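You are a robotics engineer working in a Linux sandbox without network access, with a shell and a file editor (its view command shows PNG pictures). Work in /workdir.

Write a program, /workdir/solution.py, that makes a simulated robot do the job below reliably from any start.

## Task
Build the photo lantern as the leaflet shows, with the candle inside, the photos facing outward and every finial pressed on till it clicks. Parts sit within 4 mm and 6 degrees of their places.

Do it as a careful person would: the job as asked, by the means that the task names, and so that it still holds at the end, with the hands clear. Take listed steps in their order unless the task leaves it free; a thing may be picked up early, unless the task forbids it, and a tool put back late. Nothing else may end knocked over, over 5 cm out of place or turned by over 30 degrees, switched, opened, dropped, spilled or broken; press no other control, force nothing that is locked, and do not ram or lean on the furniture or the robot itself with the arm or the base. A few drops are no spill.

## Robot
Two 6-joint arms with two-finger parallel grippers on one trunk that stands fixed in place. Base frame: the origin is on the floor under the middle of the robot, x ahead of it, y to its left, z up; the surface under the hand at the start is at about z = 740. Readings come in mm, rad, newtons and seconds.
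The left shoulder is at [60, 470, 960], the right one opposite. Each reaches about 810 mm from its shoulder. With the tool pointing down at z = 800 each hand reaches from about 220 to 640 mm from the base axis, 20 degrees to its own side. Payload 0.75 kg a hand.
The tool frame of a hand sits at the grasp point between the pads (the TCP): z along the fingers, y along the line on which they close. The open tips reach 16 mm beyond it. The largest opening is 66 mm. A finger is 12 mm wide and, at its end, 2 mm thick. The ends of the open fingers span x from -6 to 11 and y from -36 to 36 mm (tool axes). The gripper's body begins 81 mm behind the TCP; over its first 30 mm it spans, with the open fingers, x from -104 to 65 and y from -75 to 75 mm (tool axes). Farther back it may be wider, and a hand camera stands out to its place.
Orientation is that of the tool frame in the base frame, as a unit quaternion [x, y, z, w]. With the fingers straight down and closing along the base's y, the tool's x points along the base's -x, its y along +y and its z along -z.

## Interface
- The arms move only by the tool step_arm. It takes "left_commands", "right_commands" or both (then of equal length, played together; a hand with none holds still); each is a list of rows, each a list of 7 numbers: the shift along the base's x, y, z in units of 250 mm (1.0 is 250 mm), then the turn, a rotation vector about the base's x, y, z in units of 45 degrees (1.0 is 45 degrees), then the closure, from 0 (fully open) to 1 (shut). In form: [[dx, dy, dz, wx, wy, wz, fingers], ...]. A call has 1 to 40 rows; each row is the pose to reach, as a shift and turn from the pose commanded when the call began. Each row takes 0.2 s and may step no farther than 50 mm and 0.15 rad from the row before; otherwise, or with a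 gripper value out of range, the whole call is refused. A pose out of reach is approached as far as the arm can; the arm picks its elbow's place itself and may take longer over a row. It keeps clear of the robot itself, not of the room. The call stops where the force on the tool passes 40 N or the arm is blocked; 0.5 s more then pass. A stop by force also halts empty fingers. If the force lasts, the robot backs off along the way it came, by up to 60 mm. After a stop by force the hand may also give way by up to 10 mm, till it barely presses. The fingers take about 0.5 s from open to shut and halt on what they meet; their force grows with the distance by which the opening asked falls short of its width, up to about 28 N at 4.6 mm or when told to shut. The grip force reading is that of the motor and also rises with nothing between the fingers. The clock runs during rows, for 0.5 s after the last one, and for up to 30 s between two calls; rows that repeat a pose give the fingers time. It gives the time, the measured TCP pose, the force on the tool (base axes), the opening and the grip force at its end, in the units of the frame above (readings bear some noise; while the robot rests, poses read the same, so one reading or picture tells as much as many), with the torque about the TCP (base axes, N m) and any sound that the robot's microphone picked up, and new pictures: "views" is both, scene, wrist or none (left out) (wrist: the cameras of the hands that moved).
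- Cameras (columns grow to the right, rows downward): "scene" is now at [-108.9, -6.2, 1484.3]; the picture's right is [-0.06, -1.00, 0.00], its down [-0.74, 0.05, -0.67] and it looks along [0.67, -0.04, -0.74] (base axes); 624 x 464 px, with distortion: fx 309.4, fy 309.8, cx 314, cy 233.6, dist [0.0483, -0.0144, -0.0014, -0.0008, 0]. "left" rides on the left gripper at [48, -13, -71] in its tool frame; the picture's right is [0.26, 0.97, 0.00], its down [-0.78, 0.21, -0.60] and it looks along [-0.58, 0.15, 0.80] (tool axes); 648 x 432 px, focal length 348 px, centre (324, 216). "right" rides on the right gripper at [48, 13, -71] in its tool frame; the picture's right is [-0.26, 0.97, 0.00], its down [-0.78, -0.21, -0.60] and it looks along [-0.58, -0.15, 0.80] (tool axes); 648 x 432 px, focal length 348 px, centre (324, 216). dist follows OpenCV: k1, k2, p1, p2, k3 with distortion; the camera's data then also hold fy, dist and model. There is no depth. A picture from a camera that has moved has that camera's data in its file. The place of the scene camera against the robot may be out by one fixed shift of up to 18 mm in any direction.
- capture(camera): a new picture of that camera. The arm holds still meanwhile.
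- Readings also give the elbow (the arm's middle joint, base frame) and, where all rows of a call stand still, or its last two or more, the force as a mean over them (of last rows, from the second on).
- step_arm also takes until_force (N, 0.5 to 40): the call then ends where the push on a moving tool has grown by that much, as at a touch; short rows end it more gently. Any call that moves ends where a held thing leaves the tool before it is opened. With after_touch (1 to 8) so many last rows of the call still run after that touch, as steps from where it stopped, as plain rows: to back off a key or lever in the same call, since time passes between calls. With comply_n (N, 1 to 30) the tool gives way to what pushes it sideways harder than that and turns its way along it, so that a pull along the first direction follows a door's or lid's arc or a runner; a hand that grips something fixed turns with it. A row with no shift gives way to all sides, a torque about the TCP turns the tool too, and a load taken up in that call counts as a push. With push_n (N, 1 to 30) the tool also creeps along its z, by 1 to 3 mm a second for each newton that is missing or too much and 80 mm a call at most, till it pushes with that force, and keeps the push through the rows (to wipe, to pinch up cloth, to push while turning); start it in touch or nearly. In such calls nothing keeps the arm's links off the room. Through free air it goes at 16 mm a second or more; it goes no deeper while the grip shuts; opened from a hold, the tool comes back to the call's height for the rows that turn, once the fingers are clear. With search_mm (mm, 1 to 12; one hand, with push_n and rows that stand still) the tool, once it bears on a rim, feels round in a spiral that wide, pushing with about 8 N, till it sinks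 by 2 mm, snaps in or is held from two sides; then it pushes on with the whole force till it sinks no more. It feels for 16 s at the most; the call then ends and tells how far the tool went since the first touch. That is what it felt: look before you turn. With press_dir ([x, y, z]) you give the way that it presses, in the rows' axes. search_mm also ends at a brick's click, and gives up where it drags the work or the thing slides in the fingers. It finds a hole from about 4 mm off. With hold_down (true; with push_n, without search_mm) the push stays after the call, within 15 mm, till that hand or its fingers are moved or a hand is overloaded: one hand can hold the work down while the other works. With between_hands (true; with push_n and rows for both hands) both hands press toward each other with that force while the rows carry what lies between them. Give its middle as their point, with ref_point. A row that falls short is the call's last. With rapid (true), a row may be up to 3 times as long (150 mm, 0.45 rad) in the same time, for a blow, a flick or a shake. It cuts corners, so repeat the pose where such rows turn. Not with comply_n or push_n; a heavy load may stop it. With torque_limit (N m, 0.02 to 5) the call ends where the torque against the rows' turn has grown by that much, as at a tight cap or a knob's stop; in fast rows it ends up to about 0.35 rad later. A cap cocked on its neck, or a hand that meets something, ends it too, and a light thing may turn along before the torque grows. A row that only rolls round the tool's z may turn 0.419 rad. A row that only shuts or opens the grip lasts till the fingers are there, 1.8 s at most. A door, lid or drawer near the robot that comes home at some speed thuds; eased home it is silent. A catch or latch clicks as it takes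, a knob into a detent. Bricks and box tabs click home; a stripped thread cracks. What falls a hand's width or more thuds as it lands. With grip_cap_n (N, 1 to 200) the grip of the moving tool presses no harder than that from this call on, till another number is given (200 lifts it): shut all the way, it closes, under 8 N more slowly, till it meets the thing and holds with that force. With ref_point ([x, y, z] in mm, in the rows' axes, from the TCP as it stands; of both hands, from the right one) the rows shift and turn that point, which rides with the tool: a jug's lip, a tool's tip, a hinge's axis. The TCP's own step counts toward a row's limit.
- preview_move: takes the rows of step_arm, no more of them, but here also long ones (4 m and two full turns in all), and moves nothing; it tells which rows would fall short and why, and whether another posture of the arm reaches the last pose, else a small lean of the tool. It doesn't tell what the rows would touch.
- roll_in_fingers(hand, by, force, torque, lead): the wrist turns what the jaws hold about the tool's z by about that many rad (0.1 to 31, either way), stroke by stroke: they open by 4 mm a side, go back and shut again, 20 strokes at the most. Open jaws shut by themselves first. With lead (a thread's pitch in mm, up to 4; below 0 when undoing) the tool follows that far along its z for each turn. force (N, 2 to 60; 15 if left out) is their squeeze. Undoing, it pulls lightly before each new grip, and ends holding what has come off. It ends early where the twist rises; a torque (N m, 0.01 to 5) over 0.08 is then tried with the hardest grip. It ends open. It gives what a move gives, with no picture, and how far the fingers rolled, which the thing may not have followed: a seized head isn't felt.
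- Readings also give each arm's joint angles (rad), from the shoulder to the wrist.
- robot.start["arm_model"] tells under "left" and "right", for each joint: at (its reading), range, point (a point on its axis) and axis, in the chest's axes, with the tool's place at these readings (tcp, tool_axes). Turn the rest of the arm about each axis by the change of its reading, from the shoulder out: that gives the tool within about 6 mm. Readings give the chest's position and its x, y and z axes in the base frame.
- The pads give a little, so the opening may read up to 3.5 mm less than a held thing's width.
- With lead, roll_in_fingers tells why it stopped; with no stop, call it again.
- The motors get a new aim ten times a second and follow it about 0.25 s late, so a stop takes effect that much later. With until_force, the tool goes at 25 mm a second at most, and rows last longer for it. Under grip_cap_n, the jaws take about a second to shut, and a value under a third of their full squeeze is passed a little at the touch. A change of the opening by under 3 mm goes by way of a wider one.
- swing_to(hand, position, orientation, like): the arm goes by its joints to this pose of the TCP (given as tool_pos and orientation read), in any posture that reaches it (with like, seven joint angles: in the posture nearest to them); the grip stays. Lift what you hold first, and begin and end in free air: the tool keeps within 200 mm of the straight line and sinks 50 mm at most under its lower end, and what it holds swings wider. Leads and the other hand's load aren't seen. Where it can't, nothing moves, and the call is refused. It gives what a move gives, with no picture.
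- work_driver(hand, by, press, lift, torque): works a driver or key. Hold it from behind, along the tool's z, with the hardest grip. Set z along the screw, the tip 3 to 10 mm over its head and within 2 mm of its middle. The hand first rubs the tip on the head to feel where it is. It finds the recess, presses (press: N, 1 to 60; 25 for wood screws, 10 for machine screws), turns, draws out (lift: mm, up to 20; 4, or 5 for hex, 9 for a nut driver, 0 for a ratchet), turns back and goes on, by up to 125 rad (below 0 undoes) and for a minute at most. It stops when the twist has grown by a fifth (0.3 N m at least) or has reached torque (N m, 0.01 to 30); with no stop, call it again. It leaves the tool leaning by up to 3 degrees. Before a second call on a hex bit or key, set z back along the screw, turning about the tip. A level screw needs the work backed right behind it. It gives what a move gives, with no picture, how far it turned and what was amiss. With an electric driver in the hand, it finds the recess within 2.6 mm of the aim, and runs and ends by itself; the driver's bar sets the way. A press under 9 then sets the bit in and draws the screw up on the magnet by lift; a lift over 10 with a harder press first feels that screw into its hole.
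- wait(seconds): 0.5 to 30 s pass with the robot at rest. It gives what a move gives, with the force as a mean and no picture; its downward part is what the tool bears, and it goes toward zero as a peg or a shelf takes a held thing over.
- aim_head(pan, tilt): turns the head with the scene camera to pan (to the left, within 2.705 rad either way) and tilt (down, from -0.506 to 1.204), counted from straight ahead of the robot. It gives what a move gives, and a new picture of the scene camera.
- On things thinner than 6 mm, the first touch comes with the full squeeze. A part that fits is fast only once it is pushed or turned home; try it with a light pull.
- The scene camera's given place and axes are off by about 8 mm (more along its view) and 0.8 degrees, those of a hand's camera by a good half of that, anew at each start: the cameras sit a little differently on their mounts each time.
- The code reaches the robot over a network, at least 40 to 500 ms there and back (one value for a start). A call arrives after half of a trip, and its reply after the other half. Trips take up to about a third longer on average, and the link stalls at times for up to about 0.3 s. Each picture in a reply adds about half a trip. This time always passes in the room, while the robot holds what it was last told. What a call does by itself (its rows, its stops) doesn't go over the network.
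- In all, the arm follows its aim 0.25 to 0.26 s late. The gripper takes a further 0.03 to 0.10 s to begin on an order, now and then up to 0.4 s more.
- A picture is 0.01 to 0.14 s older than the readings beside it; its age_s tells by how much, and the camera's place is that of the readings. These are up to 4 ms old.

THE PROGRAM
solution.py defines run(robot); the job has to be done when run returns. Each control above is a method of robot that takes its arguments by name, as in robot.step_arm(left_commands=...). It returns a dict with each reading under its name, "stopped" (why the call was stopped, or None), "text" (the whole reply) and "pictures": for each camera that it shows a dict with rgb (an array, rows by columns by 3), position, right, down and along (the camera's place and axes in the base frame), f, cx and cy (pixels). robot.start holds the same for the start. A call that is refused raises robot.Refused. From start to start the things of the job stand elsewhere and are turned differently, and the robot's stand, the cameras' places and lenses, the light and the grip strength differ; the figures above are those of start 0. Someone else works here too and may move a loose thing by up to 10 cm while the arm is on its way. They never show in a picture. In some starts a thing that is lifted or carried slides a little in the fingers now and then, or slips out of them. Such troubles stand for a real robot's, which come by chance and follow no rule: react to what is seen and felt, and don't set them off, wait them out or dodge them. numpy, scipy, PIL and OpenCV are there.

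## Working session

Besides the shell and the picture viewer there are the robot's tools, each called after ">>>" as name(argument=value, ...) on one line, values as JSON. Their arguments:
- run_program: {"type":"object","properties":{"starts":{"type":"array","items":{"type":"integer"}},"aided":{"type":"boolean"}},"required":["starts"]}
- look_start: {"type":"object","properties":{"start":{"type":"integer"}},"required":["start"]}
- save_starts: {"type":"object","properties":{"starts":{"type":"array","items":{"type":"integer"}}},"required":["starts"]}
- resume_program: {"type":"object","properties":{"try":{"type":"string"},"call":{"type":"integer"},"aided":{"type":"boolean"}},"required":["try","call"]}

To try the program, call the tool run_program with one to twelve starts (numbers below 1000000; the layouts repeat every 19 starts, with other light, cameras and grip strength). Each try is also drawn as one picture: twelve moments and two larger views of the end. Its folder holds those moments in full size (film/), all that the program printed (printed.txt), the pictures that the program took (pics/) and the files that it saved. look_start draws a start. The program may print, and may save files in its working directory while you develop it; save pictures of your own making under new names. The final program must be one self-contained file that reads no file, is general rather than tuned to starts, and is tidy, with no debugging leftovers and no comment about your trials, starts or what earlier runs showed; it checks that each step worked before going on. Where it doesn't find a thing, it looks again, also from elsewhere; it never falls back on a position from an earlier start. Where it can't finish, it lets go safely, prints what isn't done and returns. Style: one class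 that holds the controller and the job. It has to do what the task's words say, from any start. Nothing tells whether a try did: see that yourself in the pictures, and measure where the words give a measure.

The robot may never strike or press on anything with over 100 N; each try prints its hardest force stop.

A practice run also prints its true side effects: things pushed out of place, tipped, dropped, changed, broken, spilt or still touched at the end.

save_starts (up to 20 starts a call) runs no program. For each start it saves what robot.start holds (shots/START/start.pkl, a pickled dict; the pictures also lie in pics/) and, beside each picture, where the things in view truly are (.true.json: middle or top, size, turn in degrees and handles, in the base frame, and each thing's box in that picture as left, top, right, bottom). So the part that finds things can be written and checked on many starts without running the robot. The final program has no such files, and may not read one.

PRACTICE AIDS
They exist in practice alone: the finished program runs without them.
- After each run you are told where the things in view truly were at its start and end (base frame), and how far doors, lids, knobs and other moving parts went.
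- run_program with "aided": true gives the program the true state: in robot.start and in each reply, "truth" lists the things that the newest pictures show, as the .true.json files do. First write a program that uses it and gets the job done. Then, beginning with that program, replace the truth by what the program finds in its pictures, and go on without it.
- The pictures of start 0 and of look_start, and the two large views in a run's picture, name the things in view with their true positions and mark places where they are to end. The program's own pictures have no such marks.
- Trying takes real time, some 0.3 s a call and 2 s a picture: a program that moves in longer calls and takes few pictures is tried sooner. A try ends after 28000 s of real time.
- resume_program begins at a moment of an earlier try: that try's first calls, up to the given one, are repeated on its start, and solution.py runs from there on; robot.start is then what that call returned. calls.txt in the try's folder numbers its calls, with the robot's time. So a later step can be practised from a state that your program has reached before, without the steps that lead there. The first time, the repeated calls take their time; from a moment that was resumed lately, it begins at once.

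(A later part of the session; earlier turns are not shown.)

```bash
cd /workdir && cat src/40_control.py src/20_parts.py
```

```text
# ---------------------------------------------------------------- the job

def new_part(name, model, holder=None, seat=None):
    """A part stands free at its pose, or has a seat in a holder, or is held with a grasp (its pose in the tool)."""
    return SimpleNamespace(name=name, model=model, pose=None, holder=holder, seat=seat, grasp=None, grip=None,
                           goal=None, end=None, seen_by=None, spot=0, origin=None, clicked=False)


def new_grip(width, opening, height, reach, tilts, spin=0.0, drop=0.0, back=0.0):
    """A way to hold a part: the pads lie at a height on it, reach beyond the TCP, and the tool leans by one of tilts.

    For each degree beyond the first tilt they lie lower by drop, so that the hand's camera still sees the part's foot,
    and nearer to the arm by back.
    """
    return SimpleNamespace(width=width, opening=opening, height=height, reach=reach, tilts=tilts, spin=spin, drop=drop, back=back)


GENTLY = np.zeros(3)
PILLAR_GRIP = new_grip(12, 27, 80, 4, (10, 6, 14, 18, 22, 26, 30), drop=1.5)
CANDLE_GRIP = new_grip(41, 57, CANDLE_BODY - 9, 9, (5, 0, 10, 15, 22, 30, 38, 45, 52))
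KNOB_GRIP = new_grip(38, 56, TOP_HEIGHT + 11, 9, (0, 5, 10, 15))
SLIDE_GRIP = new_grip(8, 22, SLIDE_LENGTH - 4, 10, (18, 14, 22, 26, 30, 34, 38, 41, 44), np.pi, back=0.4)
FINIAL_GRIP = new_grip(18, 30, 10, 11, (20, 10, 0, 28, 35, 42, 46, 50, 52), drop=-0.05, back=0.05)


def grasp_of(grip, tilt):
    """The pose of a held part in the tool frame."""
    pads = grip.height * UP - (grip.drop * UP + grip.back * level(grip.spin)) * max(0, tilt - grip.tilts[0])
    return inverse(pointing(pads, grip.spin, tilt * DEG) @ shift(-PAD_MIDDLE, 0, -grip.reach))


def turned_alike(part, pose):
    """The poses in which a part looks as it does in this one."""
    return [pose @ turn_z(2 * np.pi * k / part.model.symmetry) for k in range(part.model.symmetry)]


def tool_poses(part, pose, grasp):
    return [alike @ inverse(grasp) for alike in turned_alike(part, pose)]


def nearest(poses, pose):
    return min(poses, key=lambda other: np.linalg.norm(gap(pose, other)[3:]))


class LanternBuilder:
    """Drives the two arms, keeps track of the parts and builds the lantern."""

    def __init__(self, robot):
        self.robot = robot
        self.left, self.right = self.arms = [
            SimpleNamespace(name=hand, errors=np.zeros(15), skew=np.zeros(3), skews=[], way=np.zeros(6), closure=0.0,
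                            held=None, parked=False, calibrated=False) for hand in SIDE]
        self.note(robot.start)
        for arm in self.arms:
            self.note_picture(arm, robot.start["pictures"][arm.name])
            arm.aim = arm.joints + sag(arm.joints)[0]
        self.base, self.top, self.candle = new_part("base", BASE), new_part("top", TOP), new_part("candle", CANDLE)
        self.leaflet = new_part("leaflet", LEAFLET)
        self.pillar_rack, self.slide_rack = new_part("pillar rack", PILLAR_RACK), new_part("slide rack", SLIDE_RACK)
        self.pillars = [new_part(f"pillar {k + 1}", PILLAR, self.pillar_rack, seat) for k, seat in enumerate(PILLAR_PLACES)]
        self.slides = [new_part(f"slide {k + 1}", ANY_SLIDE, self.slide_rack, seat) for k, seat in enumerate(SLIDE_PLACES)]
        self.finials = [new_part(f"finial {k + 1}", FINIAL) for k in range(6)]
        self.parts = [self.base, self.top, self.candle, self.leaflet, self.pillar_rack, self.slide_rack,
                      *self.pillars, *self.slides, *self.finials]
        self.sightings, self.empty_spots = [], []
        self.scene_shift = np.zeros(3)
        self.mat = self.work_spot = self.first_heading = None
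        self.oriented = False

    # ------------------------------------------------------------ moving

    def note(self, reply):
        """Takes in the arms' readings."""
        for arm in self.arms:
            arm.reading = shift(reply[arm.name + "_tool_pos"])
            arm.reading[:3, :3] = Rotation.from_quat(reply[arm.name + "_orientation"]).as_matrix()
            arm.joints = backward(arm.name, shift(arm.skew) @ arm.reading)
            arm.opening = reply[arm.name + "_opening"]
            if arm.held:
                arm.held.pose = tool_of(arm) @ arm.held.grasp
                arm.held.clicked |= "click" in reply["text"]

    def note_picture(self, arm, picture):
        """Takes in a hand camera's place, which is finer than the tool's reading and shows how far that is off."""
        tool = given_pose(picture) @ inverse(MOUNTS[arm.name])
        arm.skews.append(place(tool) - place(arm.reading))
        arm.skew, arm.joints = np.median(arm.skews, 0), backward(arm.name, tool)

    def command(self, arm, aims):
        """Orders the joints to one aim after another; returns why the arm stopped short, if it did."""
        arm.parked = False
        first = gap(forward(arm.name, arm.aim), forward(arm.name, aims[0]))
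        count = int(max(np.linalg.norm(first[:3]) / 40, np.linalg.norm(first[3:]) / 0.12))
        aims = [arm.aim + (aims[0] - arm.aim) * (k + 1) / (count + 1) for k in range(count)] + list(aims)
        for batch in np.array_split(aims, range(len(aims) % 28 or 28, len(aims), 28)):
            steps = [gap(forward(arm.name, arm.aim), forward(arm.name, aim)) for aim in batch]
            rows = [[*map(float, step / np.repeat([250, 45 * DEG], 3)), arm.closure] for step in steps]
            self.reply = self.robot.step_arm(**{arm.name + "_commands": rows})
            self.note(self.reply)
            arm.aim = batch[-1].copy()
            trouble = self.reply["stopped"] or next((key for key in self.reply if "out of reach" in key), None)
            if trouble:
                arm.aim, arm.way = arm.joints + sag(arm.joints)[0], np.zeros(6)
            if arm.held and arm.opening < arm.held.grip.width - 4.5:
                self.lose(arm)
            if trouble:
                return trouble
        return None

    def lose(self, arm):
        """Opens the fingers that a part has slipped from; it is taken to be back in its holder or on the table."""
        part, (holder, pose) = arm.held, arm.held.origin
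        arm.held = part.grasp = part.seen_by = None
        back = apart(place(part.pose), place(pose)) < 25
        part.holder, part.pose = (holder, pose) if back else (None, levelled(part.pose, TABLE))
        self.set_fingers(arm, part.grip.opening)
        raise RuntimeError(f"the {part.name} slipped out of the fingers")

    def drive(self, arm, path, force=None):
        """Follows joint angles, leading each joint by its sag. With a force, the fingertips push so hard on the way.

        Without one, the way is through free air, and the arm learns from its miss.
        """
        aims, start, last = [], arm.joints, arm.joints
        for joints in path:
            arm.way = np.clip(arm.way + (joints - last) / 1e-3, -1, 1)
            weight, friction = sag(joints)
            aims.append(joints + weight + arm.way * friction + (0 if force is None else strain(arm.name, joints, 12 * UP, force)))
            last = joints
        trouble = self.command(arm, aims)
        if force is None:
            if trouble:
                raise RuntimeError(f"the {arm.name} arm was stopped on its way ({trouble})")
            arm.aim -= 0.6 * (np.abs(last - start) > 0.015) * np.clip(last - arm.joints, -0.02, 0.02)

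    def glide(self, arm, goal, pace=25.0, force=None):
        """Moves the tool in a straight line, by about pace a row."""
        self.drive(arm, paced(arm, straight(arm, tool_of(arm), goal, pace)), force)

    def travel(self, arm, goal):
        """Moves the tool to a pose by the lowest way that is clear of everything."""
        start, points = tool_of(arm), self.body(arm, loaded=True)
        wide, tight = self.ground(16), self.ground(2)
        ways = []
        for height in np.arange(min(start[2, 3], goal[2, 3]), max(start[2, 3], goal[2, 3], 1110), 20.0):
            up = straight(arm, start, raised(start, max(height - start[2, 3], 0)))
            down = straight(arm, raised(goal, max(height - goal[2, 3], 0)), goal)
            across = [up[-1] + (down[0] - up[-1]) * share for share in np.linspace(0, 1, 30)]
            room = min([headroom(wide, carry(tool_of(arm, joints), points)) - 12 for joints in across]
                       + [headroom(tight, carry(tool_of(arm, joints), points)) + 5 for joints in up[1:] + down[:-1]])
            ways.append((room, up + down))
            if room > 0:
                break
        self.drive(arm, paced(arm, max(ways, key=lambda way: way[0])[1]))

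    def park(self, arm):
        """Takes an arm out of the other's way and out of the head's view."""
        if not arm.parked:
            self.travel(arm, pointing(shoulder(arm.name) + (240, 0, 120), 0, 0))
            arm.parked = True

    def make_way(self, arm):
        self.park(self.right if arm is self.left else self.left)

    def align(self, arm, goal, within=0.8, angle=0.4 * DEG, tries=3):
        """Brings the tool closely to a pose: every joint steps back, upward, and comes in again from the same side."""
        for _ in range(tries):
            miss = gap(tool_of(arm), goal)
            if np.linalg.norm(miss[:3]) < within and np.linalg.norm(miss[3:]) < angle:
                return
            end = joints_for(arm, goal)
            back = joints_for(arm, raised(goal, 7)) - end
            back = np.where(back > 0, 1, -1) * np.maximum(np.abs(back), 0.016)
            back[[0, 3, 5]] = -0.012, 0.02, 0.02
            self.drive(arm, [end + back * share for share in (1, 1, 0.7, 0.45, 0.25, 0.1, 0.03, 0, 0)], GENTLY)
            arm.aim -= 0.6 * np.clip(end - arm.joints, -0.02, 0.02)

    def land(self, arm, point, goal, swing=0.012):
        """With the wrist still, brings a point of the tool to a goal from above and from one side; returns where it is."""
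        joints = arm.joints.copy()
        for _ in range(3):
            moves = np.linalg.inv(slopes(arm.name, joints + arm.errors[:6], point)[:, :3])
            joints[:3] += moves @ (goal - carry(tool_of(arm, joints), point))
        down = moves @ -UP
        weight, friction = (share[:3] for share in sag(joints))
        side = 1.0 if swing else np.clip((joints[0] - arm.joints[0]) / 1e-3, -1, 1)
        way = np.r_[side, np.sign(down[1:])]
        rows = [(7, 1, -1)] * 4 + [(6, 0.6, 1), (4.8, 0.33, 1), (3.6, 0.16, 1), (2.4, 0.06, 1), (1.3, 0, 1), (0.5, 0, 1)] + [(0, 0, 1)] * 2
        aims = [np.r_[joints[:3] + weight - down * height - (swing * back, 0, 0) + way * friction * (sign if swing else 1, sign, sign),
                      arm.aim[3:]] for height, back, sign in rows]
        aims[0][0] = aims[1][0] = arm.aim[0]
        if not self.command(arm, aims):
            arm.way[:3] = way
            arm.aim[:3] -= 0.35 * np.clip(joints - arm.joints, -0.008, 0.008)[:3] * (swing > 0, 1, 1)
        return carry(tool_of(arm), point)

    def descend(self, arm, point, depth):
        """Goes on straight down after a landing, with the waist at rest; returns where the point got to."""
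        down = np.r_[np.linalg.solve(slopes(arm.name, arm.joints + arm.errors[:6], point)[:, :3], -UP), 0, 0, 0]
        start = arm.aim - np.eye(6)[0] * arm.way * sag(arm.joints)[1]
        arm.way[0] = 0
        self.command(arm, [start + down * sunk_by for sunk_by in np.r_[np.arange(1.0, depth, 1.3), depth, depth]])
        return carry(tool_of(arm), point)

    def feel_for(self, arm, point, mouth, doubt, catch, depth, tries, swing=0.012):
        """Taps where a hole most likely is till the point sinks in. Doubt and catch go along mouth's x and y."""
        line = np.arange(-8, 8.1, 0.2)
        spots = np.stack(np.meshgrid(line, line), -1)
        chance = np.exp(-0.5 * ((spots / doubt) ** 2).sum(2)) + 0.02 * np.exp(-0.5 * ((spots / doubt / 2.5) ** 2).sum(2))
        for _ in range(tries):
            gain = cv2.GaussianBlur(chance, (0, 0), catch[0] / 0.3, sigmaY=catch[1] / 0.3)
            spot = spots.reshape(-1, 2)[gain.argmax()]
            for least in (0.7, 0.6, 0.45, 0.3, 0.0):
                landing = carry(inverse(mouth), self.land(arm, point, carry(mouth, (*spot, 2.5)), swing))
                if gain.flat[np.linalg.norm(spots - landing[:2], axis=2).argmin()] >= least * gain.max():
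                    break
            height = carry(inverse(mouth), self.descend(arm, point, landing[2] + depth))[2]
            if -0.5 * depth <= height < -0.15 * depth:
                height = carry(inverse(mouth), self.descend(arm, point, depth))[2]
            if height < -0.5 * depth:
                return True
            chance *= 1 - 0.85 * np.exp(-(((spots - landing[:2]) / catch) ** 2).sum(2) ** 2)
        return False

    def relax(self, arm):
        """Lets the joints stand without pressing on anything."""
        arm.way = np.zeros(6)
        self.command(arm, [arm.joints + sag(arm.joints)[0]] * 2)

    def set_fingers(self, arm, opening):
        arm.closure = float(np.clip(1 - opening / OPENING, 0, 1))
        parked = arm.parked
        self.command(arm, [arm.aim] * 2)
        arm.parked = parked

    # ------------------------------------------------------------ choosing poses

    def solids(self, skip=()):
        return [corners for part in self.parts if part.pose is not None and part.grasp is None and part not in skip
                for corners in solids_of(part.model, part.pose)]

    def ground(self, margin, skip=(), extra=()):
        return height_map(self.solids(skip) + list(extra), margin)

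    def body(self, arm, opening=None, loaded=False):
        """Points on a hand, and on what it holds, in its tool frame."""
        points = hand_points(arm.name, max(arm.opening, OPENING * (1 - arm.closure)) if opening is None else opening)
        return np.concatenate([points, carry(arm.held.grasp, bulk(arm.held.model))]) if loaded and arm.held else points

    def judge(self, arm, opening, skip=(), extra=(), margins=(3, 10), lift=25.0, care=0.0):
        """A function that tells how awkward a tool pose is: infinite if out of reach or if the hand hits something.

        Care counts against a stretched arm, whose moves are less exact.
        """
        points = self.body(arm, opening)
        tight, wide = (self.ground(margin, skip, extra) for margin in margins)

        def effort(pose):
            q = joints_for(arm, pose)
            if not reachable(arm, q) or joints_for(arm, raised(pose, lift))[2] < 0.38:
                return np.inf
            world = carry(pose, points)
            if headroom(tight, world) < 0.5:
                return np.inf
            return (abs(q[3]) + 0.35 * abs(q[5]) + 2 * max(0, 0.95 - q[2]) + 2 * max(0, 0.7 - q[4])
                    + 20 * max(0, 0.62 - q[2]) + 40 * max(0, q[1] - 1.17) + care * max(0, 1.2 - q[2]) + 0.8 * (headroom(wide, world) < 0.5))
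        return effort

    def viewpoints(self, arm, part, distances, tilts, swings, rolls=(0,), margin=24, point=None, extra=()):
        """The clear poses from which a hand's camera has a part between the fingers, the easiest first."""
        effort = self.judge(arm, OPENING, (), extra, (margin, margin + 10), 0)
        others = self.ground(6, self.family(part))
        if point is None:
            point = carry(part.pose, (0, 0, part.model.solids[0][:, 2].max() * (1.0 if part.model.rims is not None else 0.5)))
            point[2] += 25 * (part in (self.pillar_rack, self.slide_rack))
        sight, poses = np.array([0, -0.253, 0.967]), []
        for distance, tilt, swing, roll in product(distances, tilts, swings, rolls):
            attitude = pointing((0, 0, 0), bearing(arm.name, point) + swing * DEG, tilt * DEG, roll * DEG)
            camera = attitude @ true_mount(arm.name, arm.errors)
            pose = shift(point - carry(camera, sight * distance)) @ attitude
            cost = effort(pose) + (distance - distances[0]) / 60 + abs(tilt - tilts[0]) / 25
            if cost < np.inf and effort(raised(pose, -15)) < np.inf:
                ray = carry(pose @ true_mount(arm.name, arm.errors), np.outer(np.arange(0, distance, 5), sight))
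                poses.append((cost + 4 * (headroom(others, ray) < 0), pose))
        return [pose for _, pose in sorted(poses, key=lambda entry: entry[0])]

    def easiest(self, effort, part, pose, grasp):
        """The least effort with which a part can be held at a pose, however turned, and the tool's pose for it."""
        return min(((effort(tool), tool) for tool in tool_poses(part, pose, grasp)), key=lambda entry: entry[0])

    def plan(self, arms, part, grip, goal=None, extra=(), lift=25.0):
        """The arm, the grasp and the tool pose with which a part is best taken, and brought to a goal; or None.

        The extra solids stand at the goal or, without one, at the part.
        """
        plans = []
        for arm in arms:
            effort = self.judge(arm, grip.opening, [part], extra if goal is None else ())
            at_goal = self.judge(arm, grip.opening, [part], extra, (1, 8), lift, 4.0)
            for tilt in grip.tilts:
                grasp = grasp_of(grip, tilt)
                cost, tool = self.easiest(effort, part, self.expected(part), grasp)
                more, end = (0.0, None) if cost == np.inf or goal is None else self.easiest(at_goal, part, goal, grasp)
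                cost += more + abs(tilt - grip.tilts[0]) / 12 + 0.5 * ((part.holder or part).seen_by != arm.name)
                plans.append(SimpleNamespace(cost=cost, arm=arm, grasp=grasp, tool=tool, end=end, grip=grip))
        best = min(plans, key=lambda plan: plan.cost)
        return best if best.cost < np.inf else None


# ---------------------------------------------------------------- the parts, each with its origin under its middle

TABLE = 740.0
BASE_HEIGHT, TOP_HEIGHT, KNOB_HEIGHT, RACK_HEIGHT = 23.5, 6.0, 20.0, 25.0
HOLE_DEPTH, RECESS_DEPTH = 17.5, 5.0
PLATE_RADIUS, HOLE_CIRCLE, SLOT_LENGTH = 100.0, 82.0, 65.6
SLOT_CIRCLE = HOLE_CIRCLE * np.cos(SIXTH / 2)
PILLAR_SHOULDER, PILLAR_LENGTH, PILLAR_PITCH = 118.5, 133.0, 44.0
SLIDE_WIDTH, SLIDE_THICKNESS, SLIDE_BODY, SLIDE_LENGTH = 63.8, 2.9, 113.7, 127.0
TAB_WIDTH, TAB_THICKNESS = 43.4, 7.5
CANDLE_RADIUS, CANDLE_BODY, CANDLE_LENGTH = 20.5, 48.0, 68.0
FINIAL_RADIUS, FINIAL_LENGTH = 9.0, 25.0


def lathe(profile, sides=32):
    """The corners of a convex solid of revolution, from (radius, height) pairs."""
    return np.array([r * level(2 * np.pi * k / sides) + z * UP for r, z in profile for k in range(sides)])


def block(length, width, low, high):
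    return np.array(list(product((-length / 2, length / 2), (-width / 2, width / 2), (low, high))))


def plate_rims(height, hole_radius, slot_width, recess_radius=0.0):
    """Points on the edges of a plate's upper face, each with the direction in which the face ends."""
    rims = []
    for k in range(6):
        corner, out, along = level(k * SIXTH), level((k + 0.5) * SIXTH), level((k + 2) * SIXTH)
        rims += [(out * PLATE_RADIUS * np.cos(SIXTH / 2) + along * s, out) for s in np.linspace(-46, 46, 28)]
        rims += [(corner * HOLE_CIRCLE + level(a) * hole_radius, -level(a)) for a in np.arange(12) * SIXTH / 2]
        for side in (1, -1):
            rims += [(out * (SLOT_CIRCLE + side * slot_width / 2) + along * s, -side * out)
                     for s in np.linspace(-29, 29, 12)]
            rims += [(out * (SLOT_CIRCLE + s) + along * side * SLOT_LENGTH / 2, -side * along) for s in (-0.6, 0.6)]
    if recess_radius:
        rims += [(level(a) * recess_radius, -level(a)) for a in np.arange(30) * SIXTH / 5]
    rims = np.array(rims)
    rims[:, 0, 2] = height
    return rims


def shape(colour, *solids, rims=None, symmetry=1):
    height = max(corners[:, 2].max() for corners in solids)
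    return SimpleNamespace(colour=colour, solids=solids, height=height, rims=rims, symmetry=symmetry)


def brim(plate):
    """A plate as it shows from afar: wood within an outer rim."""
    return shape("wood", *plate.solids, rims=plate.rims[(plate.rims[:, 0] * plate.rims[:, 1]).sum(1) > 86.5])


def sunk(model, depth):
    """What shows of a part that stands so deep in a hole."""
    return shape(model.colour, *(np.maximum(corners, (-np.inf, -np.inf, depth)) for corners in model.solids))


BASE = shape("pale", lathe([(PLATE_RADIUS, 0), (PLATE_RADIUS, BASE_HEIGHT)], 6),
             rims=plate_rims(BASE_HEIGHT, 6.05, 5.85, 21.35), symmetry=6)
TOP = shape("pale", lathe([(PLATE_RADIUS, 0), (PLATE_RADIUS, TOP_HEIGHT)], 6),
            lathe([(22, TOP_HEIGHT), (22, TOP_HEIGHT + KNOB_HEIGHT)], 6),
            rims=plate_rims(TOP_HEIGHT, 4.25, 4.25), symmetry=6)
PILLAR = shape("brown", lathe([(4.95, 0), (5.9, 1), (5.9, PILLAR_SHOULDER)]),
               lathe([(3.55, PILLAR_SHOULDER), (3.55, PILLAR_LENGTH - 4), (1.25, PILLAR_LENGTH)], 16), symmetry=24)
CANDLE = shape("white", lathe([(CANDLE_RADIUS, 0), (CANDLE_RADIUS, CANDLE_BODY)], 48), symmetry=24)
FINIAL = shape("gold", lathe([(FINIAL_RADIUS, 0), (FINIAL_RADIUS, 12), (7.5, 17), (4.5, 22), (1, FINIAL_LENGTH)], 24),
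               symmetry=24)
SLIDES = {colour: shape(colour, block(SLIDE_WIDTH, SLIDE_THICKNESS, 0, SLIDE_BODY),
                        block(TAB_WIDTH, TAB_THICKNESS, SLIDE_BODY, SLIDE_LENGTH))
          for colour in ("blue", "orange", "green")}
ANY_SLIDE = shape("card", *SLIDES["blue"].solids)
PILLAR_RACK = shape("rack", block(260, 55, 0, RACK_HEIGHT))
SLIDE_RACK = shape("rack", block(270, 124, 0, RACK_HEIGHT))
PILLAR_PLACES = [shift((k - 2.5) * PILLAR_PITCH, 0, 6) for k in range(6)]
SLIDE_PLACES = [shift(x, y, 6) for y in (-38, 38) for x in (-90, 0, 90)]
LEAFLET = shape("white", *(np.array([(168 * t, y, 260 * t) for t in (k / 8, (k + 1) / 8) for y in (-215, 215)])
                           for k in range(8)))
PILLAR_SEATS = [shift(level(k * SIXTH) * HOLE_CIRCLE + (BASE_HEIGHT - HOLE_DEPTH) * UP) for k in range(6)]
CANDLE_SEAT = shift(0, 0, BASE_HEIGHT - RECESS_DEPTH)
TOP_SEAT = shift(0, 0, BASE_HEIGHT - HOLE_DEPTH + PILLAR_SHOULDER)
FINIAL_SEATS = [TOP_SEAT @ shift(level(k * SIXTH) * HOLE_CIRCLE + TOP_HEIGHT * UP) for k in range(6)]
SLIDE_SEATS = [TOP_SEAT @ turn_z((k + 2) * SIXTH) @ shift(0, -SLOT_CIRCLE, TOP_HEIGHT - SLIDE_BODY) for k in range(6)]
LANTERN = lathe([(PLATE_RADIUS + 10, 0), (PLATE_RADIUS + 10, 165)])
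SLIDE_ORDER = ("blue", "orange", "green") * 2


# ---------------------------------------------------------------- the hand, in its tool frame

FINGER_SECTIONS = ((16.3, (-1.6, 8.0), (0.0, 2.5)), (-40.0, (-21.8, 18.7), (5.5, 29.0)))
PAD_MIDDLE = 2.5


def finger(opening, side, depths=(16.3, -55.0), steps=2):
    """Points on one finger, in sections across it."""
    (z0, *tip), (z1, *root) = FINGER_SECTIONS
    points = []
    for z in depths:
        xs, ys = np.array(tip) + (np.array(root) - tip) * (max(z, -60) - z0) / (z1 - z0)
        points += [(x, side * (y + opening / 2), z) for x in np.linspace(*xs, steps) for y in np.linspace(*ys, steps)]
    return np.array(points)


def filled(xs, ys, zs, step=7.0):
    """Points on the faces of a box."""
    points = np.array(list(product(*(np.linspace(a, b, int((b - a) / step) + 2) for a, b in (xs, ys, zs)))))
    return points[((points == points.min(0)) | (points == points.max(0))).any(1)]


def hand_points(hand, opening):
    """Points on the fingers, the camera and the body of a hand; all but the fingers with room to spare."""
    camera_y = -15 * SIDE[hand]
    return np.concatenate([finger(opening, side, np.r_[16.3:-30:-4, -36:-80:-8], 4) for side in (1, -1)]
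                          + [filled((40, 70), (camera_y - 15, camera_y + 15), (-95, -64)),
                             filled((-24, 24), (-79, 79), (-111, -77), 9),
                             filled((-108, -50), (-26, 26), (-135, -96), 9),
                             lathe([(50, z) for z in np.arange(-120, -260, -12)], 30)])
```

```bash
cd /workdir && cat src/50_looking.py; cat dev/trace.py
```

```text
    # ------------------------------------------------------------ keeping track of the parts

    def family(self, part):
        return [part] + [other for other in self.parts if other.holder is part]

    def is_home(self, part):
        return part.holder is self.base and part.seat is part.goal

    def expected(self, part):
        """Where a part should be: upright on the table, or in its seat."""
        return levelled(part.pose, TABLE) if part.holder is None else self.expected(part.holder) @ part.seat

    def settle(self, part, pose, seen_by=None):
        """Notes where a part is; what sits in it goes along, and so does the lantern under its seated top."""
        if part is self.top and self.is_home(part):
            self.settle(self.base, pose @ inverse(TOP_SEAT))
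        part.pose, part.seen_by = pose, seen_by
        for other in self.family(part)[1:]:
            other.pose = pose @ other.seat

    def visible(self, part):
        """A part's model without what is sunk into its holder."""
        if part in self.slides and part.holder is self.base:
            return shape(part.model.colour, part.model.solids[1])
        return sunk(part.model, RACK_HEIGHT - 6) if part.holder and part.seat[2, 3] < 10 else part.model

    def group(self, part):
        """The models by which a part is known, with their poses in its frame."""
        if part in (self.pillar_rack, self.slide_rack):
            return [(part.model, np.eye(4))] * 3 + [(self.visible(other), other.seat) for other in self.family(part)[1:]]
        return alone(self.visible(part))

    def blind(self, view, part, pose=None):
        """The pixels in which other things may stand before a part, if it is at a pose with all that is joined to it."""
        plate, eye = part.model.rims is not None, place(view.pose)
        floor = part.pose[2, 3] + (part.model.rims[0, 0, 2] + 1 if plate else 3)
        reach = apart(eye, place(part.pose)) + (PLATE_RADIUS if plate else 0)
        joined = [] if pose is None else self.family(part.holder or part)
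        others = [solids_of(other.model, pose @ inverse(part.pose) @ other.pose if other in joined else other.pose)
                  for other in self.parts
                  if other.pose is not None and other is not part and other is not part.holder and (plate or other.holder is not part)]
        return cover(view, [np.maximum(corners, (-np.inf, -np.inf, floor)) for solids in others for corners in solids
                            if corners[:, 2].max() > floor and apart(eye, corners.mean(0)) < reach])

    def snap(self, arm):
        """A view from a hand's camera."""
        picture = self.robot.capture(camera=arm.name)["pictures"][arm.name]
        self.note_picture(arm, picture)
        tool = tool_of(arm)
        view = make_view(picture, tool @ true_mount(arm.name, arm.errors))
        view.hidden = cover(view, [carry(tool, finger(arm.opening, side)) for side in (1, -1)], 2 if arm.calibrated else 15)
        view.hand = arm.name
        return view

    def find(self, view, part, span):
        """Looks for a part within a span of where it should be, notes its pose and tells whether it was there."""
        guess, hidden, model = self.expected(part), self.blind(view, part), self.visible(part)
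        if model.rims is not None:
            doubt = spread([span / 3, span / 3, 1.2], [0.25, 0.25, min(span / 4, 9)])
            start = find_plate(view, model, guess, doubt, hidden).pose
            found = fit(view, model, guess, doubt, self.blind(view, part, start), start, (3, 2, 1.5))
            there = is_sure(found)
        else:
            group, rack = self.group(part), part in (self.pillar_rack, self.slide_rack)
            for step in (6.0, 2.0)[span < 12:]:
                turns = np.arange(-3, 4) * step / 3 * DEG if rack else (0.0,)
                guess = best_match(view, group, poses_around(guess, span, step, turns), hidden, step + 1)[0]
                span = 6
            if rack:
                hidden = cover(view, [corners for other, seat in group[3:] for corners in solids_of(other, guess @ seat)], 4) | hidden
            leans = (2.0, 0.3, 1.0) if part in self.slides else (0.6, 0.6, 0.01) if part in self.pillars else (0.1, 0.1, 2.0 if rack else 0.01)
            found = fit(view, model, guess, spread([3, 3, 1], leans, guess), hidden)
            there = found.share > 0.5 and found.count >= 12
        if there:
            self.settle(part, found.pose, view.hand)
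        return there

    def see_held(self, arm, view):
        """Measures how a part lies between the pads, where it can only slide and swivel."""
        part, tool, grip = arm.held, tool_of(arm), shift(PAD_MIDDLE, 0, arm.held.grip.reach)
        guess = tool @ part.grasp
        doubt = spread([2, 0.5, 2], [0.6, 2, 0.6], tool, place(guess) - place(tool @ grip))
        found = fit(view, part.model, guess, doubt)
        if found.share < 0.8:
            steps = product(np.arange(-6, 7, 2.0), np.arange(-6, 19, 2.0), np.arange(-15, 16, 1.5) * DEG)
            slips = np.array([tool @ grip @ shift(x, 0, z) @ turn_y(angle) @ inverse(grip) @ part.grasp for x, z, angle in steps])
            start = best_match(view, alone(part.model), slips, None, 3)[0]
            found = max(found, fit(view, part.model, start, doubt), key=lambda found: found.share)
        if found.share > 0.5:
            part.pose, part.grasp = found.pose, inverse(tool) @ found.pose
        return found.share > 0.5

    def note_found(self, part, found, least):
        """Takes the best candidate that a part can be, if its place isn't known or is far from there."""
        racks = [rack for rack in (self.pillar_rack, self.slide_rack) if rack is not part and rack.pose is not None]
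        poses = [pose for pose, score in found if score > least and all(apart(place(pose), place(rack.pose)) > 45 for rack in racks)
                 and (part.pose is None or apart(place(pose), place(part.pose)) < 140)]
        if poses and part.grasp is None:
            if part.pose is None:
                self.settle(part, poses[0])
            elif apart(place(part.pose), place(poses[0])) > 25:
                self.settle(part, nearest(turned_alike(part, poses[0]), part.pose))

    def spot_small_parts(self, view):
        loose = [part for part in (self.candle, *self.finials) if part.holder is None and part.grasp is None]
        if self.candle in loose:
            self.note_found(self.candle, candidates(view, self.mat, alone(CANDLE), (0.0,), 1, 40, cover(view, self.solids(loose), 0)), 0.25)
        flame = [] if self.candle.pose is None else [carry(self.candle.pose, lathe([(12, 40), (12, CANDLE_LENGTH + 4)]))]
        hidden = cover(view, self.solids([part for part in loose if part is not self.candle]) + flame, 0)
        self.note_finials([pose for pose, score in candidates(view, self.mat, alone(FINIAL), (0.0,), 7, 25, hidden)
                           if score > 0.3 and all(apart(place(pose), spot) > 15 for spot in self.empty_spots)])

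    def survey(self):
        """Finds with the head's camera where the things stand that aren't known or have been moved."""
        for arm in self.arms:
            self.park(arm)
        if self.mat is None:
            self.robot.aim_head(pan=0.0, tilt=0.85)
        picture = self.robot.capture(camera="scene")["pictures"]["scene"]
        view = make_view(picture, shift(self.scene_shift) @ given_pose(picture))
        self.mat = mat_outline(view)
        self.note_found(self.leaflet, candidates(view, self.mat, alone(LEAFLET), np.arange(-25, 26, 5) * DEG, 1, 60), 0.15)
        for rack in (self.pillar_rack, self.slide_rack):
            if len(self.family(rack)) > 1:
                self.note_found(rack, candidates(view, self.mat, self.group(rack), np.arange(-135, -44, 6) * DEG, 3, 150), 0.11)
        turns = np.arange(0, 60, 10) * DEG
        if self.top.holder:
            self.note_found(self.base, candidates(view, self.mat, [(brim(TOP), TOP_SEAT)], turns, 1, 150), 0.3)
        else:
            plates = [entry for entry in candidates(view, self.mat, alone(brim(BASE)), turns, 2, 150) if entry[1] > 0.25]
            plates.sort(key=lambda entry: -is_thick(view, entry[0]))
            self.note_found(self.base, plates[:1], 0.25)
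            self.note_found(self.top, [best_match(view, alone(brim(TOP)), poses_around(pose, 30, 3), None, 1.2) for pose, _ in plates[1:]], 0.25)
        self.spot_small_parts(view)
        for slide in self.slides:
            if slide.model is ANY_SLIDE and slide.pose is not None:
                spots = project(view, carry(slide.pose, filled((-20, 20), (0, 0), (102, 122), 4)))
                slide.model = SLIDES[max(SLIDES, key=lambda colour: sample(likeness(view, colour), spots, 0).mean())]

    def search(self, part):
        """Looks for a small part that the head can't see, with the hands' cameras from all over the table."""
        for x, y in product((600, 400), (330, -330, 110, -110, 550, -550)):
            arm, point = self.left if y > 0 else self.right, np.array([x, y, TABLE])
            poses = self.viewpoints(arm, self.leaflet, (330, 380), (0, 10, 20), (0, 25, -25), point=point)
            if poses and part.pose is None:
                self.make_way(arm)
                self.travel(arm, poses[0])
                self.spot_small_parts(self.snap(arm))
        if part.pose is None:
            raise RuntimeError(f"the {part.name} is nowhere to be seen")

    def note_finials(self, poses):
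        """Gives each finial seen anew to one whose place isn't known, or else to the nearest one that wasn't seen."""
        spare = [part for part in self.finials if part.holder is None and part.grasp is None]
        new = []
        for pose in poses:
            same = [part for part in self.finials if part.pose is not None and apart(place(part.pose), place(pose)) < 22]
            spare = [part for part in spare if part not in same[:1]]
            new += [] if same else [pose]
        for pose in new[:len(spare)]:
            part = min(spare, key=lambda part: 120 if part.pose is None else apart(place(part.pose), place(pose)))
            spare.remove(part)
            self.settle(part, pose)

    def locate(self, arm, part):
        """Finds a part with a hand's camera, from elsewhere if need be; a small one that isn't there counts as lost."""
        self.make_way(arm)
        small = part in (self.candle, *self.finials)
        near = 170 if small else 215 if part.model.rims is not None else 250
        poses = self.viewpoints(arm, part, near + np.array([0, 40, 80, 130]), (5, -8, 15, 25, 35), (0, 25, -25, 50, -50))
        if not arm.held:
            self.set_fingers(arm, OPENING)
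        for _ in range(2):
            if not poses:
                break
            self.travel(arm, poses[0])
            view = self.snap(arm)
            if self.find(view, part, 36) or self.find(view, part, 110):
                return
            poses = [pose for pose in poses if np.linalg.norm(gap(pose, poses[0])[3:]) > 20 * DEG]
        if small:
            self.empty_spots.append(place(part.pose))
            part.pose = None
        raise RuntimeError(f"the {part.name} is not where it was")

    def inspect(self, arm, part):
        """Sees how a part stands at its goal, from where the hand is or else from elsewhere, and notes that as its seat."""
        model, plate = self.visible(part), self.top if part in (*self.slides, *self.finials) else self.base
        for look in range(3):
            if look:
                poses = self.viewpoints(arm, part, (150, 190, 230), (20, 10, 30, 40), (25 * (-1) ** look, 0), margin=16)
                self.travel(arm, poses[0] if poses else raised(tool_of(arm), 30))
            view = self.snap(arm)
            self.find(view, plate, 6)
            guess, hidden = self.base.pose @ part.goal, self.blind(view, part)
            for sway, leans in ((0.5, [0.0]), (4.0, [0.0, 4 * DEG, 8 * DEG]))[:1 + (look > 0)]:
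                spots = poses_around(guess, 2 * sway, 2, lifts=np.arange(-2, 18, 1.5))[:, :3, 3]
                attitudes = [turn(level(k * SIXTH) * angle) @ guess for angle in leans for k in range(6 if angle else 1)]
                start = best_match(view, alone(model), poses_at(spots, attitudes), hidden, 3)[0]
                found = fit(view, model, guess, spread([sway, sway, 6], 1.4 * sway), hidden, start)
                if found.share > 0.65 and found.count >= 15:
                    miss = gap(guess, found.pose)
                    home = np.hypot(*miss[:2]) < 3 and miss[2] < (3.5 if part in self.slides else 2.5) and np.hypot(*miss[3:5]) < 4 * DEG
                    part.seat = part.goal if home else inverse(self.base.pose) @ found.pose
                    part.pose = self.base.pose @ part.seat
                    return
        part.holder, part.pose = None, levelled(part.pose, TABLE)
        raise RuntimeError(f"the {part.name} is not seen in its place")

    def learn_arm(self, arm, plate, count):
        """Looks at a plate from several postures, to learn how the arm and its camera truly stand."""
        poses = self.viewpoints(arm, plate, (215, 255), (5, -10, 18, 30), (0, 35, -35, 60, -60), (0, 70, -70), 30)
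        if len(poses) < 2 * count:
            return
        self.make_way(arm)
        self.set_fingers(arm, OPENING)
        options, taken = [joints_for(arm, pose) for pose in poses], [s.joints for s in self.sightings if s.hand == arm.name]
        for _ in range(count):
            novelty = [min([np.linalg.norm((joints - other) * (1, 1, 0.5, 1.5, 1.5, 0.7)) for other in taken] + [2])
                       - 0.5 * rank / len(options) - 0.4 * abs(joints[3]) for rank, joints in enumerate(options)]
            self.travel(arm, tool_of(arm, options.pop(int(np.argmax(novelty)))))
            taken.append(arm.joints)
            self.sight(arm, plate)
        arm.calibrated = sum(s.hand == arm.name for s in self.sightings) >= 4

    def sight(self, arm, plate):
        """Adds a plate's pose in one picture to what is known about an arm's errors."""
        view, own = self.snap(arm), sum(s.hand == arm.name for s in self.sightings)
        guess = self.expected(plate)
        doubt = spread([28, 28, 20], [6, 6, 9]) if own == 0 or not plate.seen_by else spread([14, 14, 10], [3, 3, 4])
        found = find_plate(view, plate.model, guess, doubt, self.blind(view, plate))
        if found.share < 0.55 or found.count < 150:
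            return
        if own > 2 and apart(place(found.pose), place(guess)) > 12:
            plate.spot += 1
        self.sightings.append(SimpleNamespace(hand=arm.name, joints=arm.joints, plate=inverse(view.pose) @ found.pose,
                                              doubt=found.doubt, spot=(plate.name, plate.spot), height=TABLE))
        errors = calibrate(self.sightings, {other.name: other.errors for other in self.arms})[0]
        for other in self.arms:
            other.errors = errors[other.name]
        self.settle(plate, levelled(tool_of(arm) @ true_mount(arm.name, arm.errors) @ self.sightings[-1].plate, TABLE), arm.name)


# ---- development hooks
import sys, io, pickle, time, traceback, os
np.set_printoptions(linewidth=200, suppress=True, precision=1)
_D = SimpleNamespace(n=0, pics=0, calls=0, view=None, im=None, b=None, t0=time.time(), f=open('trace.txt', 'w'), rec=[], marks={}, note='')
def _log(*a, show=False):
    print('[%d/%d]' % (_D.calls, _D.pics), *a, file=_D.f, flush=True)
    if show: print('[%d/%d]' % (_D.calls, _D.pics), *a)
def _g(x): return x * np.r_[1, 1, 1, [1 / DEG] * 3]
def _flush():
    if _D.im is not None:
        im = _D.im if _D.im.shape[0] != 432 else _D.im[::-1, ::-1].copy()
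        cv2.putText(im, '%d %s' % (_D.n, _D.note), (4, 16), 0, .5, (0, 255, 255), 1); cv2.imwrite('v%03d.jpg' % _D.n, im, [1, 88]); _D.im = None
_mv = make_view
def make_view(p, pose=None):
    _flush(); v = _mv(p, pose); _D.n = _D.pics; _D.view = v; _D.im = np.clip(v.rgb[..., ::-1], 0, 255).astype(np.uint8).copy(); _D.note = ''; return v
_fit = fit
def fit(view, model, guess, doubt, *a, **k):
    r = _fit(view, model, guess, doubt, *a, **k); _D.last = r
    if view is _D.view and _D.im is not None and hasattr(r, 'pixels'):
        for u, ok in zip(r.pixels, r.agree): cv2.circle(_D.im, (int(round(u[0])), int(round(u[1]))), 0 if ok else 1, (0, 255, 0) if ok else (0, 0, 255), -1)
        _D.note += ' %s %.2f' % (model.colour, r.share)
    _log('   fit', model.colour, 'share %.2f n %d' % (r.share, r.count), _g(gap(guess, r.pose)), 'at', place(r.pose))
    return r
_cal = calibrate
def calibrate(s, e):
    r = _cal(s, e); _log('   cal max res %.1f' % np.abs(r[1]).max()); return r
def _consts():
    c = {n: v for n, v in globals().items() if n.isupper() and not n.startswith('_') and isinstance(v, (SimpleNamespace, np.ndarray))}
    for n, v in list(globals().items()):
        if n.isupper() and isinstance(v, (list, dict)): c.update({(n, k): x for k, x in (v.items() if isinstance(v, dict) else enumerate(v)) if isinstance(x, (SimpleNamespace, np.ndarray))})
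    return c
class _P(pickle.Pickler):
    ids = {id(v): n for n, v in _consts().items()}
    def persistent_id(s, o): return repr(s.ids[id(o)]) if id(o) in s.ids else None
class _U(pickle.Unpickler):
    def persistent_load(s, n): return _consts()[eval(n)]
def _state():
    f = io.BytesIO(); _P(f).dump({k: v for k, v in vars(_D.b).items() if k not in ('robot', 'reply')}); return f.getvalue()
class _R:
    def __init__(s, r): s.r = r; s.start = r.start; s.Refused = r.Refused
    def __getattr__(s, name):
        def f(**k):
            rec = dict(name=name, k=k, stack=[fr.name for fr in traceback.extract_stack()[-22:-1] if fr.name != 'g'])
            if _D.b is not None:
                rec['aim'] = [a.aim.copy() for a in _D.b.arms]
                if name == 'capture': rec['state'] = _state()
            _D.calls += 1; o = getattr(s.r, name)(**k)
            if name in ('capture', 'aim_head'): _D.pics += 1
            rec['pic'] = _D.pics; rec['o'] = {a: b for a, b in o.items() if a != 'pictures'}; _D.rec.append(rec)
            rec['cams'] = {c: {a: b for a, b in p.items() if a != 'rgb'} for c, p in (o.get('pictures') or {}).items()}
            odd = {k: v for k, v in o.items() if k not in s.start and k not in ('taken', 'truth') and 'joints allow' not in k and 'mean force' not in k}
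            if o['stopped'] or odd: _log('!!', name, o['stopped'], odd)
            return o
        return f
def _wrap(name, show=False, after=None):
    f = getattr(LanternBuilder, name)
    def g(self, *a, **k):
        d = lambda x: getattr(x, 'name', None) or (place(x) if getattr(x, 'shape', 0) == (4, 4) else x if isinstance(x, (int, float)) or getattr(x, 'shape', 0) == (3,) else '.')
        if not after: _log(name, *map(d, a), show=show)
        r = f(self, *a, **k)
        if after: _log(name, *map(d, a), '->', *after(self, r, *a), show=show)
        return r
    g.__name__ = name; setattr(LanternBuilder, name, g)
_miss = lambda s, r, arm, goal, *a: (_g(gap(tool_of(arm), goal)), 'F', np.array(s.reply[arm.name + '_contact_force']))
for _n in ('glide', 'travel', 'align'): _wrap(_n, after=_miss)
_wrap('land', after=lambda s, r, arm, p, goal, *a: (carry(inverse(_D.mouth), r) * (-1, -1, 1), 'miss', turn_z(-yaw(tool_of(arm)))[:3, :3] @ (r - goal) * (-1, -1, 1),))
_ff = LanternBuilder.feel_for
def _feel(self, arm, point, mouth, *a):
    _D.mouth = mouth; return _ff(self, arm, point, mouth, *a)
LanternBuilder.feel_for = _feel
_wrap('descend', after=lambda s, r, arm, *a: (carry(inverse(_D.mouth), r) * (-1, -1, 1), 'q3 %.2f' % arm.joints[2]))
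_dr = LanternBuilder.drive
def _drive(self, arm, path, force=None):
    _dr(self, arm, path, force)
    if force is not None and force[2] < -2: _log('press', -force[2], _g(gap(tool_of(arm), tool_of(arm, path[-1]))), 'F', np.array(self.reply[arm.name + '_contact_force']))
LanternBuilder.drive = _drive
_wrap('watch', after=lambda s, r, *a: (_g(gap(np.eye(4), inverse(s.base.pose @ s.right.held.goal) @ s.right.held.pose)),))
_wrap('work_way', after=lambda s, r, *a: (r[0], r[4], r[-1], [round(apart(shoulder(h), r[-1])) for h in SIDE]))
_att = LanternBuilder.attempt
def _attempt(self, step, *a):
    _D.marks[_D.calls] = _state(); _log('STEP', step.__name__, 'clock', getattr(self, 'reply', {}).get('clock'), 'real %.0f' % (time.time() - _D.t0))
    def g(*a):
        try: step(*a)
        except Exception as e:
            _log('TROUBLE', repr(e), [f.name for f in traceback.extract_tb(e.__traceback__) if f.name != 'g'])
            if not isinstance(e, RuntimeError): _log(traceback.format_exc())
            raise
    return _att(self, g, *a)
LanternBuilder.attempt = _attempt
_wrap('set_fingers', after=lambda s, r, arm, *a: (arm.opening,))
for _n in ('feel_for', 'find', 'see_held'): _wrap(_n, after=lambda s, r, *a: (r,))
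_wrap('push_home', after=lambda s, r, arm, goal, *a: (arm.held.clicked, arm.held.pose[2, 3] - goal[2, 3],))
_wrap('inspect', after=lambda s, r, arm, part: (s.is_home(part), _g(gap(s.base.pose @ part.goal, _D.last.pose)), _D.last.pose[2, 3] - (s.base.pose @ part.goal)[2, 3]))
_wrap('plan', after=lambda s, r, *a: (r and (r.arm.name, round(r.cost, 2), 'tilt %.0f' % ((np.pi - lean(r.tool)) / DEG), joints_for(r.arm, r.tool), r.end is not None and joints_for(r.arm, r.end)),))
_wrap('survey', after=lambda s, r: ([(p.name, p.model.colour, None if p.pose is None else place(p.pose)[:2].round().tolist()) for p in s.parts if p not in s.pillars],))
for _n in [n for n in vars(LanternBuilder) if n.startswith(('set_', 'put_', 'slide_', 'bring_', 'turn_', 'learn', 'locate', 'pick', 'let_go', 'check', 'thread', 'lower', 'take_', 'search')) and n != 'set_fingers']: _wrap(_n)
def run(robot):
    b = _D.b = LanternBuilder(_R(robot))
    if '_RESUME' in globals():
        import base64, zlib; vars(b).update(_U(io.BytesIO(zlib.decompress(base64.b64decode(_RESUME)))).load()); _D.calls = _CALL
    try: b.build()
    except Exception:
        _log(traceback.format_exc()); _log(traceback.format_exc(limit=-1), show=True)
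    _flush(); pickle.dump(dict(rec=_D.rec, marks=_D.marks, end=_state(), start={a: b for a, b in robot.start.items() if a != 'pictures'}), open('rec.pkl', 'wb'))
    _log('end real %.0f s, clock %s' % (time.time() - _D.t0, b.reply['clock']), show=True)
```

```bash
cd /workdir && cat tmp/rp.py; grep -n "STEP\|TROUBLE\|!!" runs/016_start35/trace.txt | head -40
```

```text
# replay helpers: exec this; gives S (namespace of current solution+trace), Run(name)
import pickle,glob,sys,io,os,json,time
os.chdir('/workdir/tmp')
src=''.join(open(f).read() for f in sorted(glob.glob('/workdir/src/*.py')))
exec(src)
tr=open('/workdir/dev/trace.py').read()
exec(tr[tr.index('def _consts'):tr.index('def _state')])
_ld=open('/workdir/tmp/load.py').read()
exec(_ld[_ld.index('def draw'):_ld.index('RUNS=')]); exec(_ld[_ld.index('def crop'):])
os.chdir('/workdir')
np.set_printoptions(linewidth=220,suppress=True,precision=2)
def gd(x): return x*np.r_[1,1,1,[1/DEG]*3]
def reading(o,h):
    T=shift(o[h+'_tool_pos']); T[:3,:3]=Rotation.from_quat(o[h+'_orientation']).as_matrix(); return T
class Run:
    def __init__(s,name):
        s.name=name; s.d=pickle.load(open(f'/workdir/runs/{name}/rec.pkl','rb')); s.rec=s.d['rec']
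        fs=sorted((f for f in glob.glob(f'/workdir/runs/{name}/pics/*.png')),key=lambda f:int(os.path.basename(f).split('_')[0]))
        s.files=[f for f in fs if not os.path.basename(f).startswith('000_')]
        s.caps=[i for i,r in enumerate(s.rec) if r['name']=='capture']
    def picture(s,i):
        r=s.rec[i]; cam=r['k']['camera']; f=s.files[r['pic']-1]; assert cam in f,(f,cam)
        return dict(r['cams'][cam],rgb=cv2.imread(f)[...,::-1].copy())
    def builder(s,i=None,state=None):
        b=LanternBuilder.__new__(LanternBuilder); vars(b).update(_U(io.BytesIO(state or s.rec[i]['state'])).load())
        b.robot=SimpleNamespace(capture=lambda camera:dict(pictures={camera:s.picture(i)})); return b
    def view(s,i):
        b=s.builder(i); arm=b.left if s.rec[i]['k']['camera']=='left' else b.right
        return b,arm,b.snap(arm)
def runs(n): return [Run(os.path.basename(f)) for f in sorted(glob.glob(f'/workdir/runs/{n}_*')) if os.path.exists(f+'/rec.pkl')]
1:[0/0] STEP get_bearings clock None real 0
79:[55/18] STEP bring_base clock 162.1 real 105
157:[109/30] STEP set_pillar clock 301.1 real 198
233:[156/36] STEP set_pillar clock 405.5 real 271
271:[176/40] STEP set_pillar clock 444.4 real 296
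310:[198/44] STEP set_pillar clock 489.3 real 328
348:[218/48] STEP set_pillar clock 526.2 real 355
388:[242/52] STEP set_pillar clock 577.4 real 392
446:[275/58] TROUBLE RuntimeError('the pillar 6 is not seen in its place') ['set_pillar', 'seat', 'inspect']
447:[275/58] STEP recover clock 645.4 real 440
450:[278/59] STEP set_pillar clock 651.4 real 446
452:[278/59] TROUBLE RuntimeError("the next part can't be brought to its place") ['set_pillar', 'fetch']
453:[278/59] STEP recover clock 651.4 real 446
455:[279/60] STEP set_pillar clock 651.4 real 450
457:[279/60] TROUBLE RuntimeError("the next part can't be brought to its place") ['set_pillar', 'fetch']
458:[279/60] STEP recover clock 651.4 real 450
460:[280/61] STEP set_pillar clock 651.4 real 454
462:[280/61] TROUBLE RuntimeError("the next part can't be brought to its place") ['set_pillar', 'fetch']
463:[280/61] STEP recover clock 651.4 real 454
465:[281/62] STEP set_pillar clock 651.4 real 458
467:[281/62] TROUBLE RuntimeError("the next part can't be brought to its place") ['set_pillar', 'fetch']
468:[281/62] STEP recover clock 651.4 real 458
470:[282/63] STEP set_pillar clock 651.4 real 462
472:[282/63] TROUBLE RuntimeError("the next part can't be brought to its place") ['set_pillar', 'fetch']
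473:[282/63] STEP park clock 651.4 real 462
474:[282/63] STEP park clock 651.4 real 462
```

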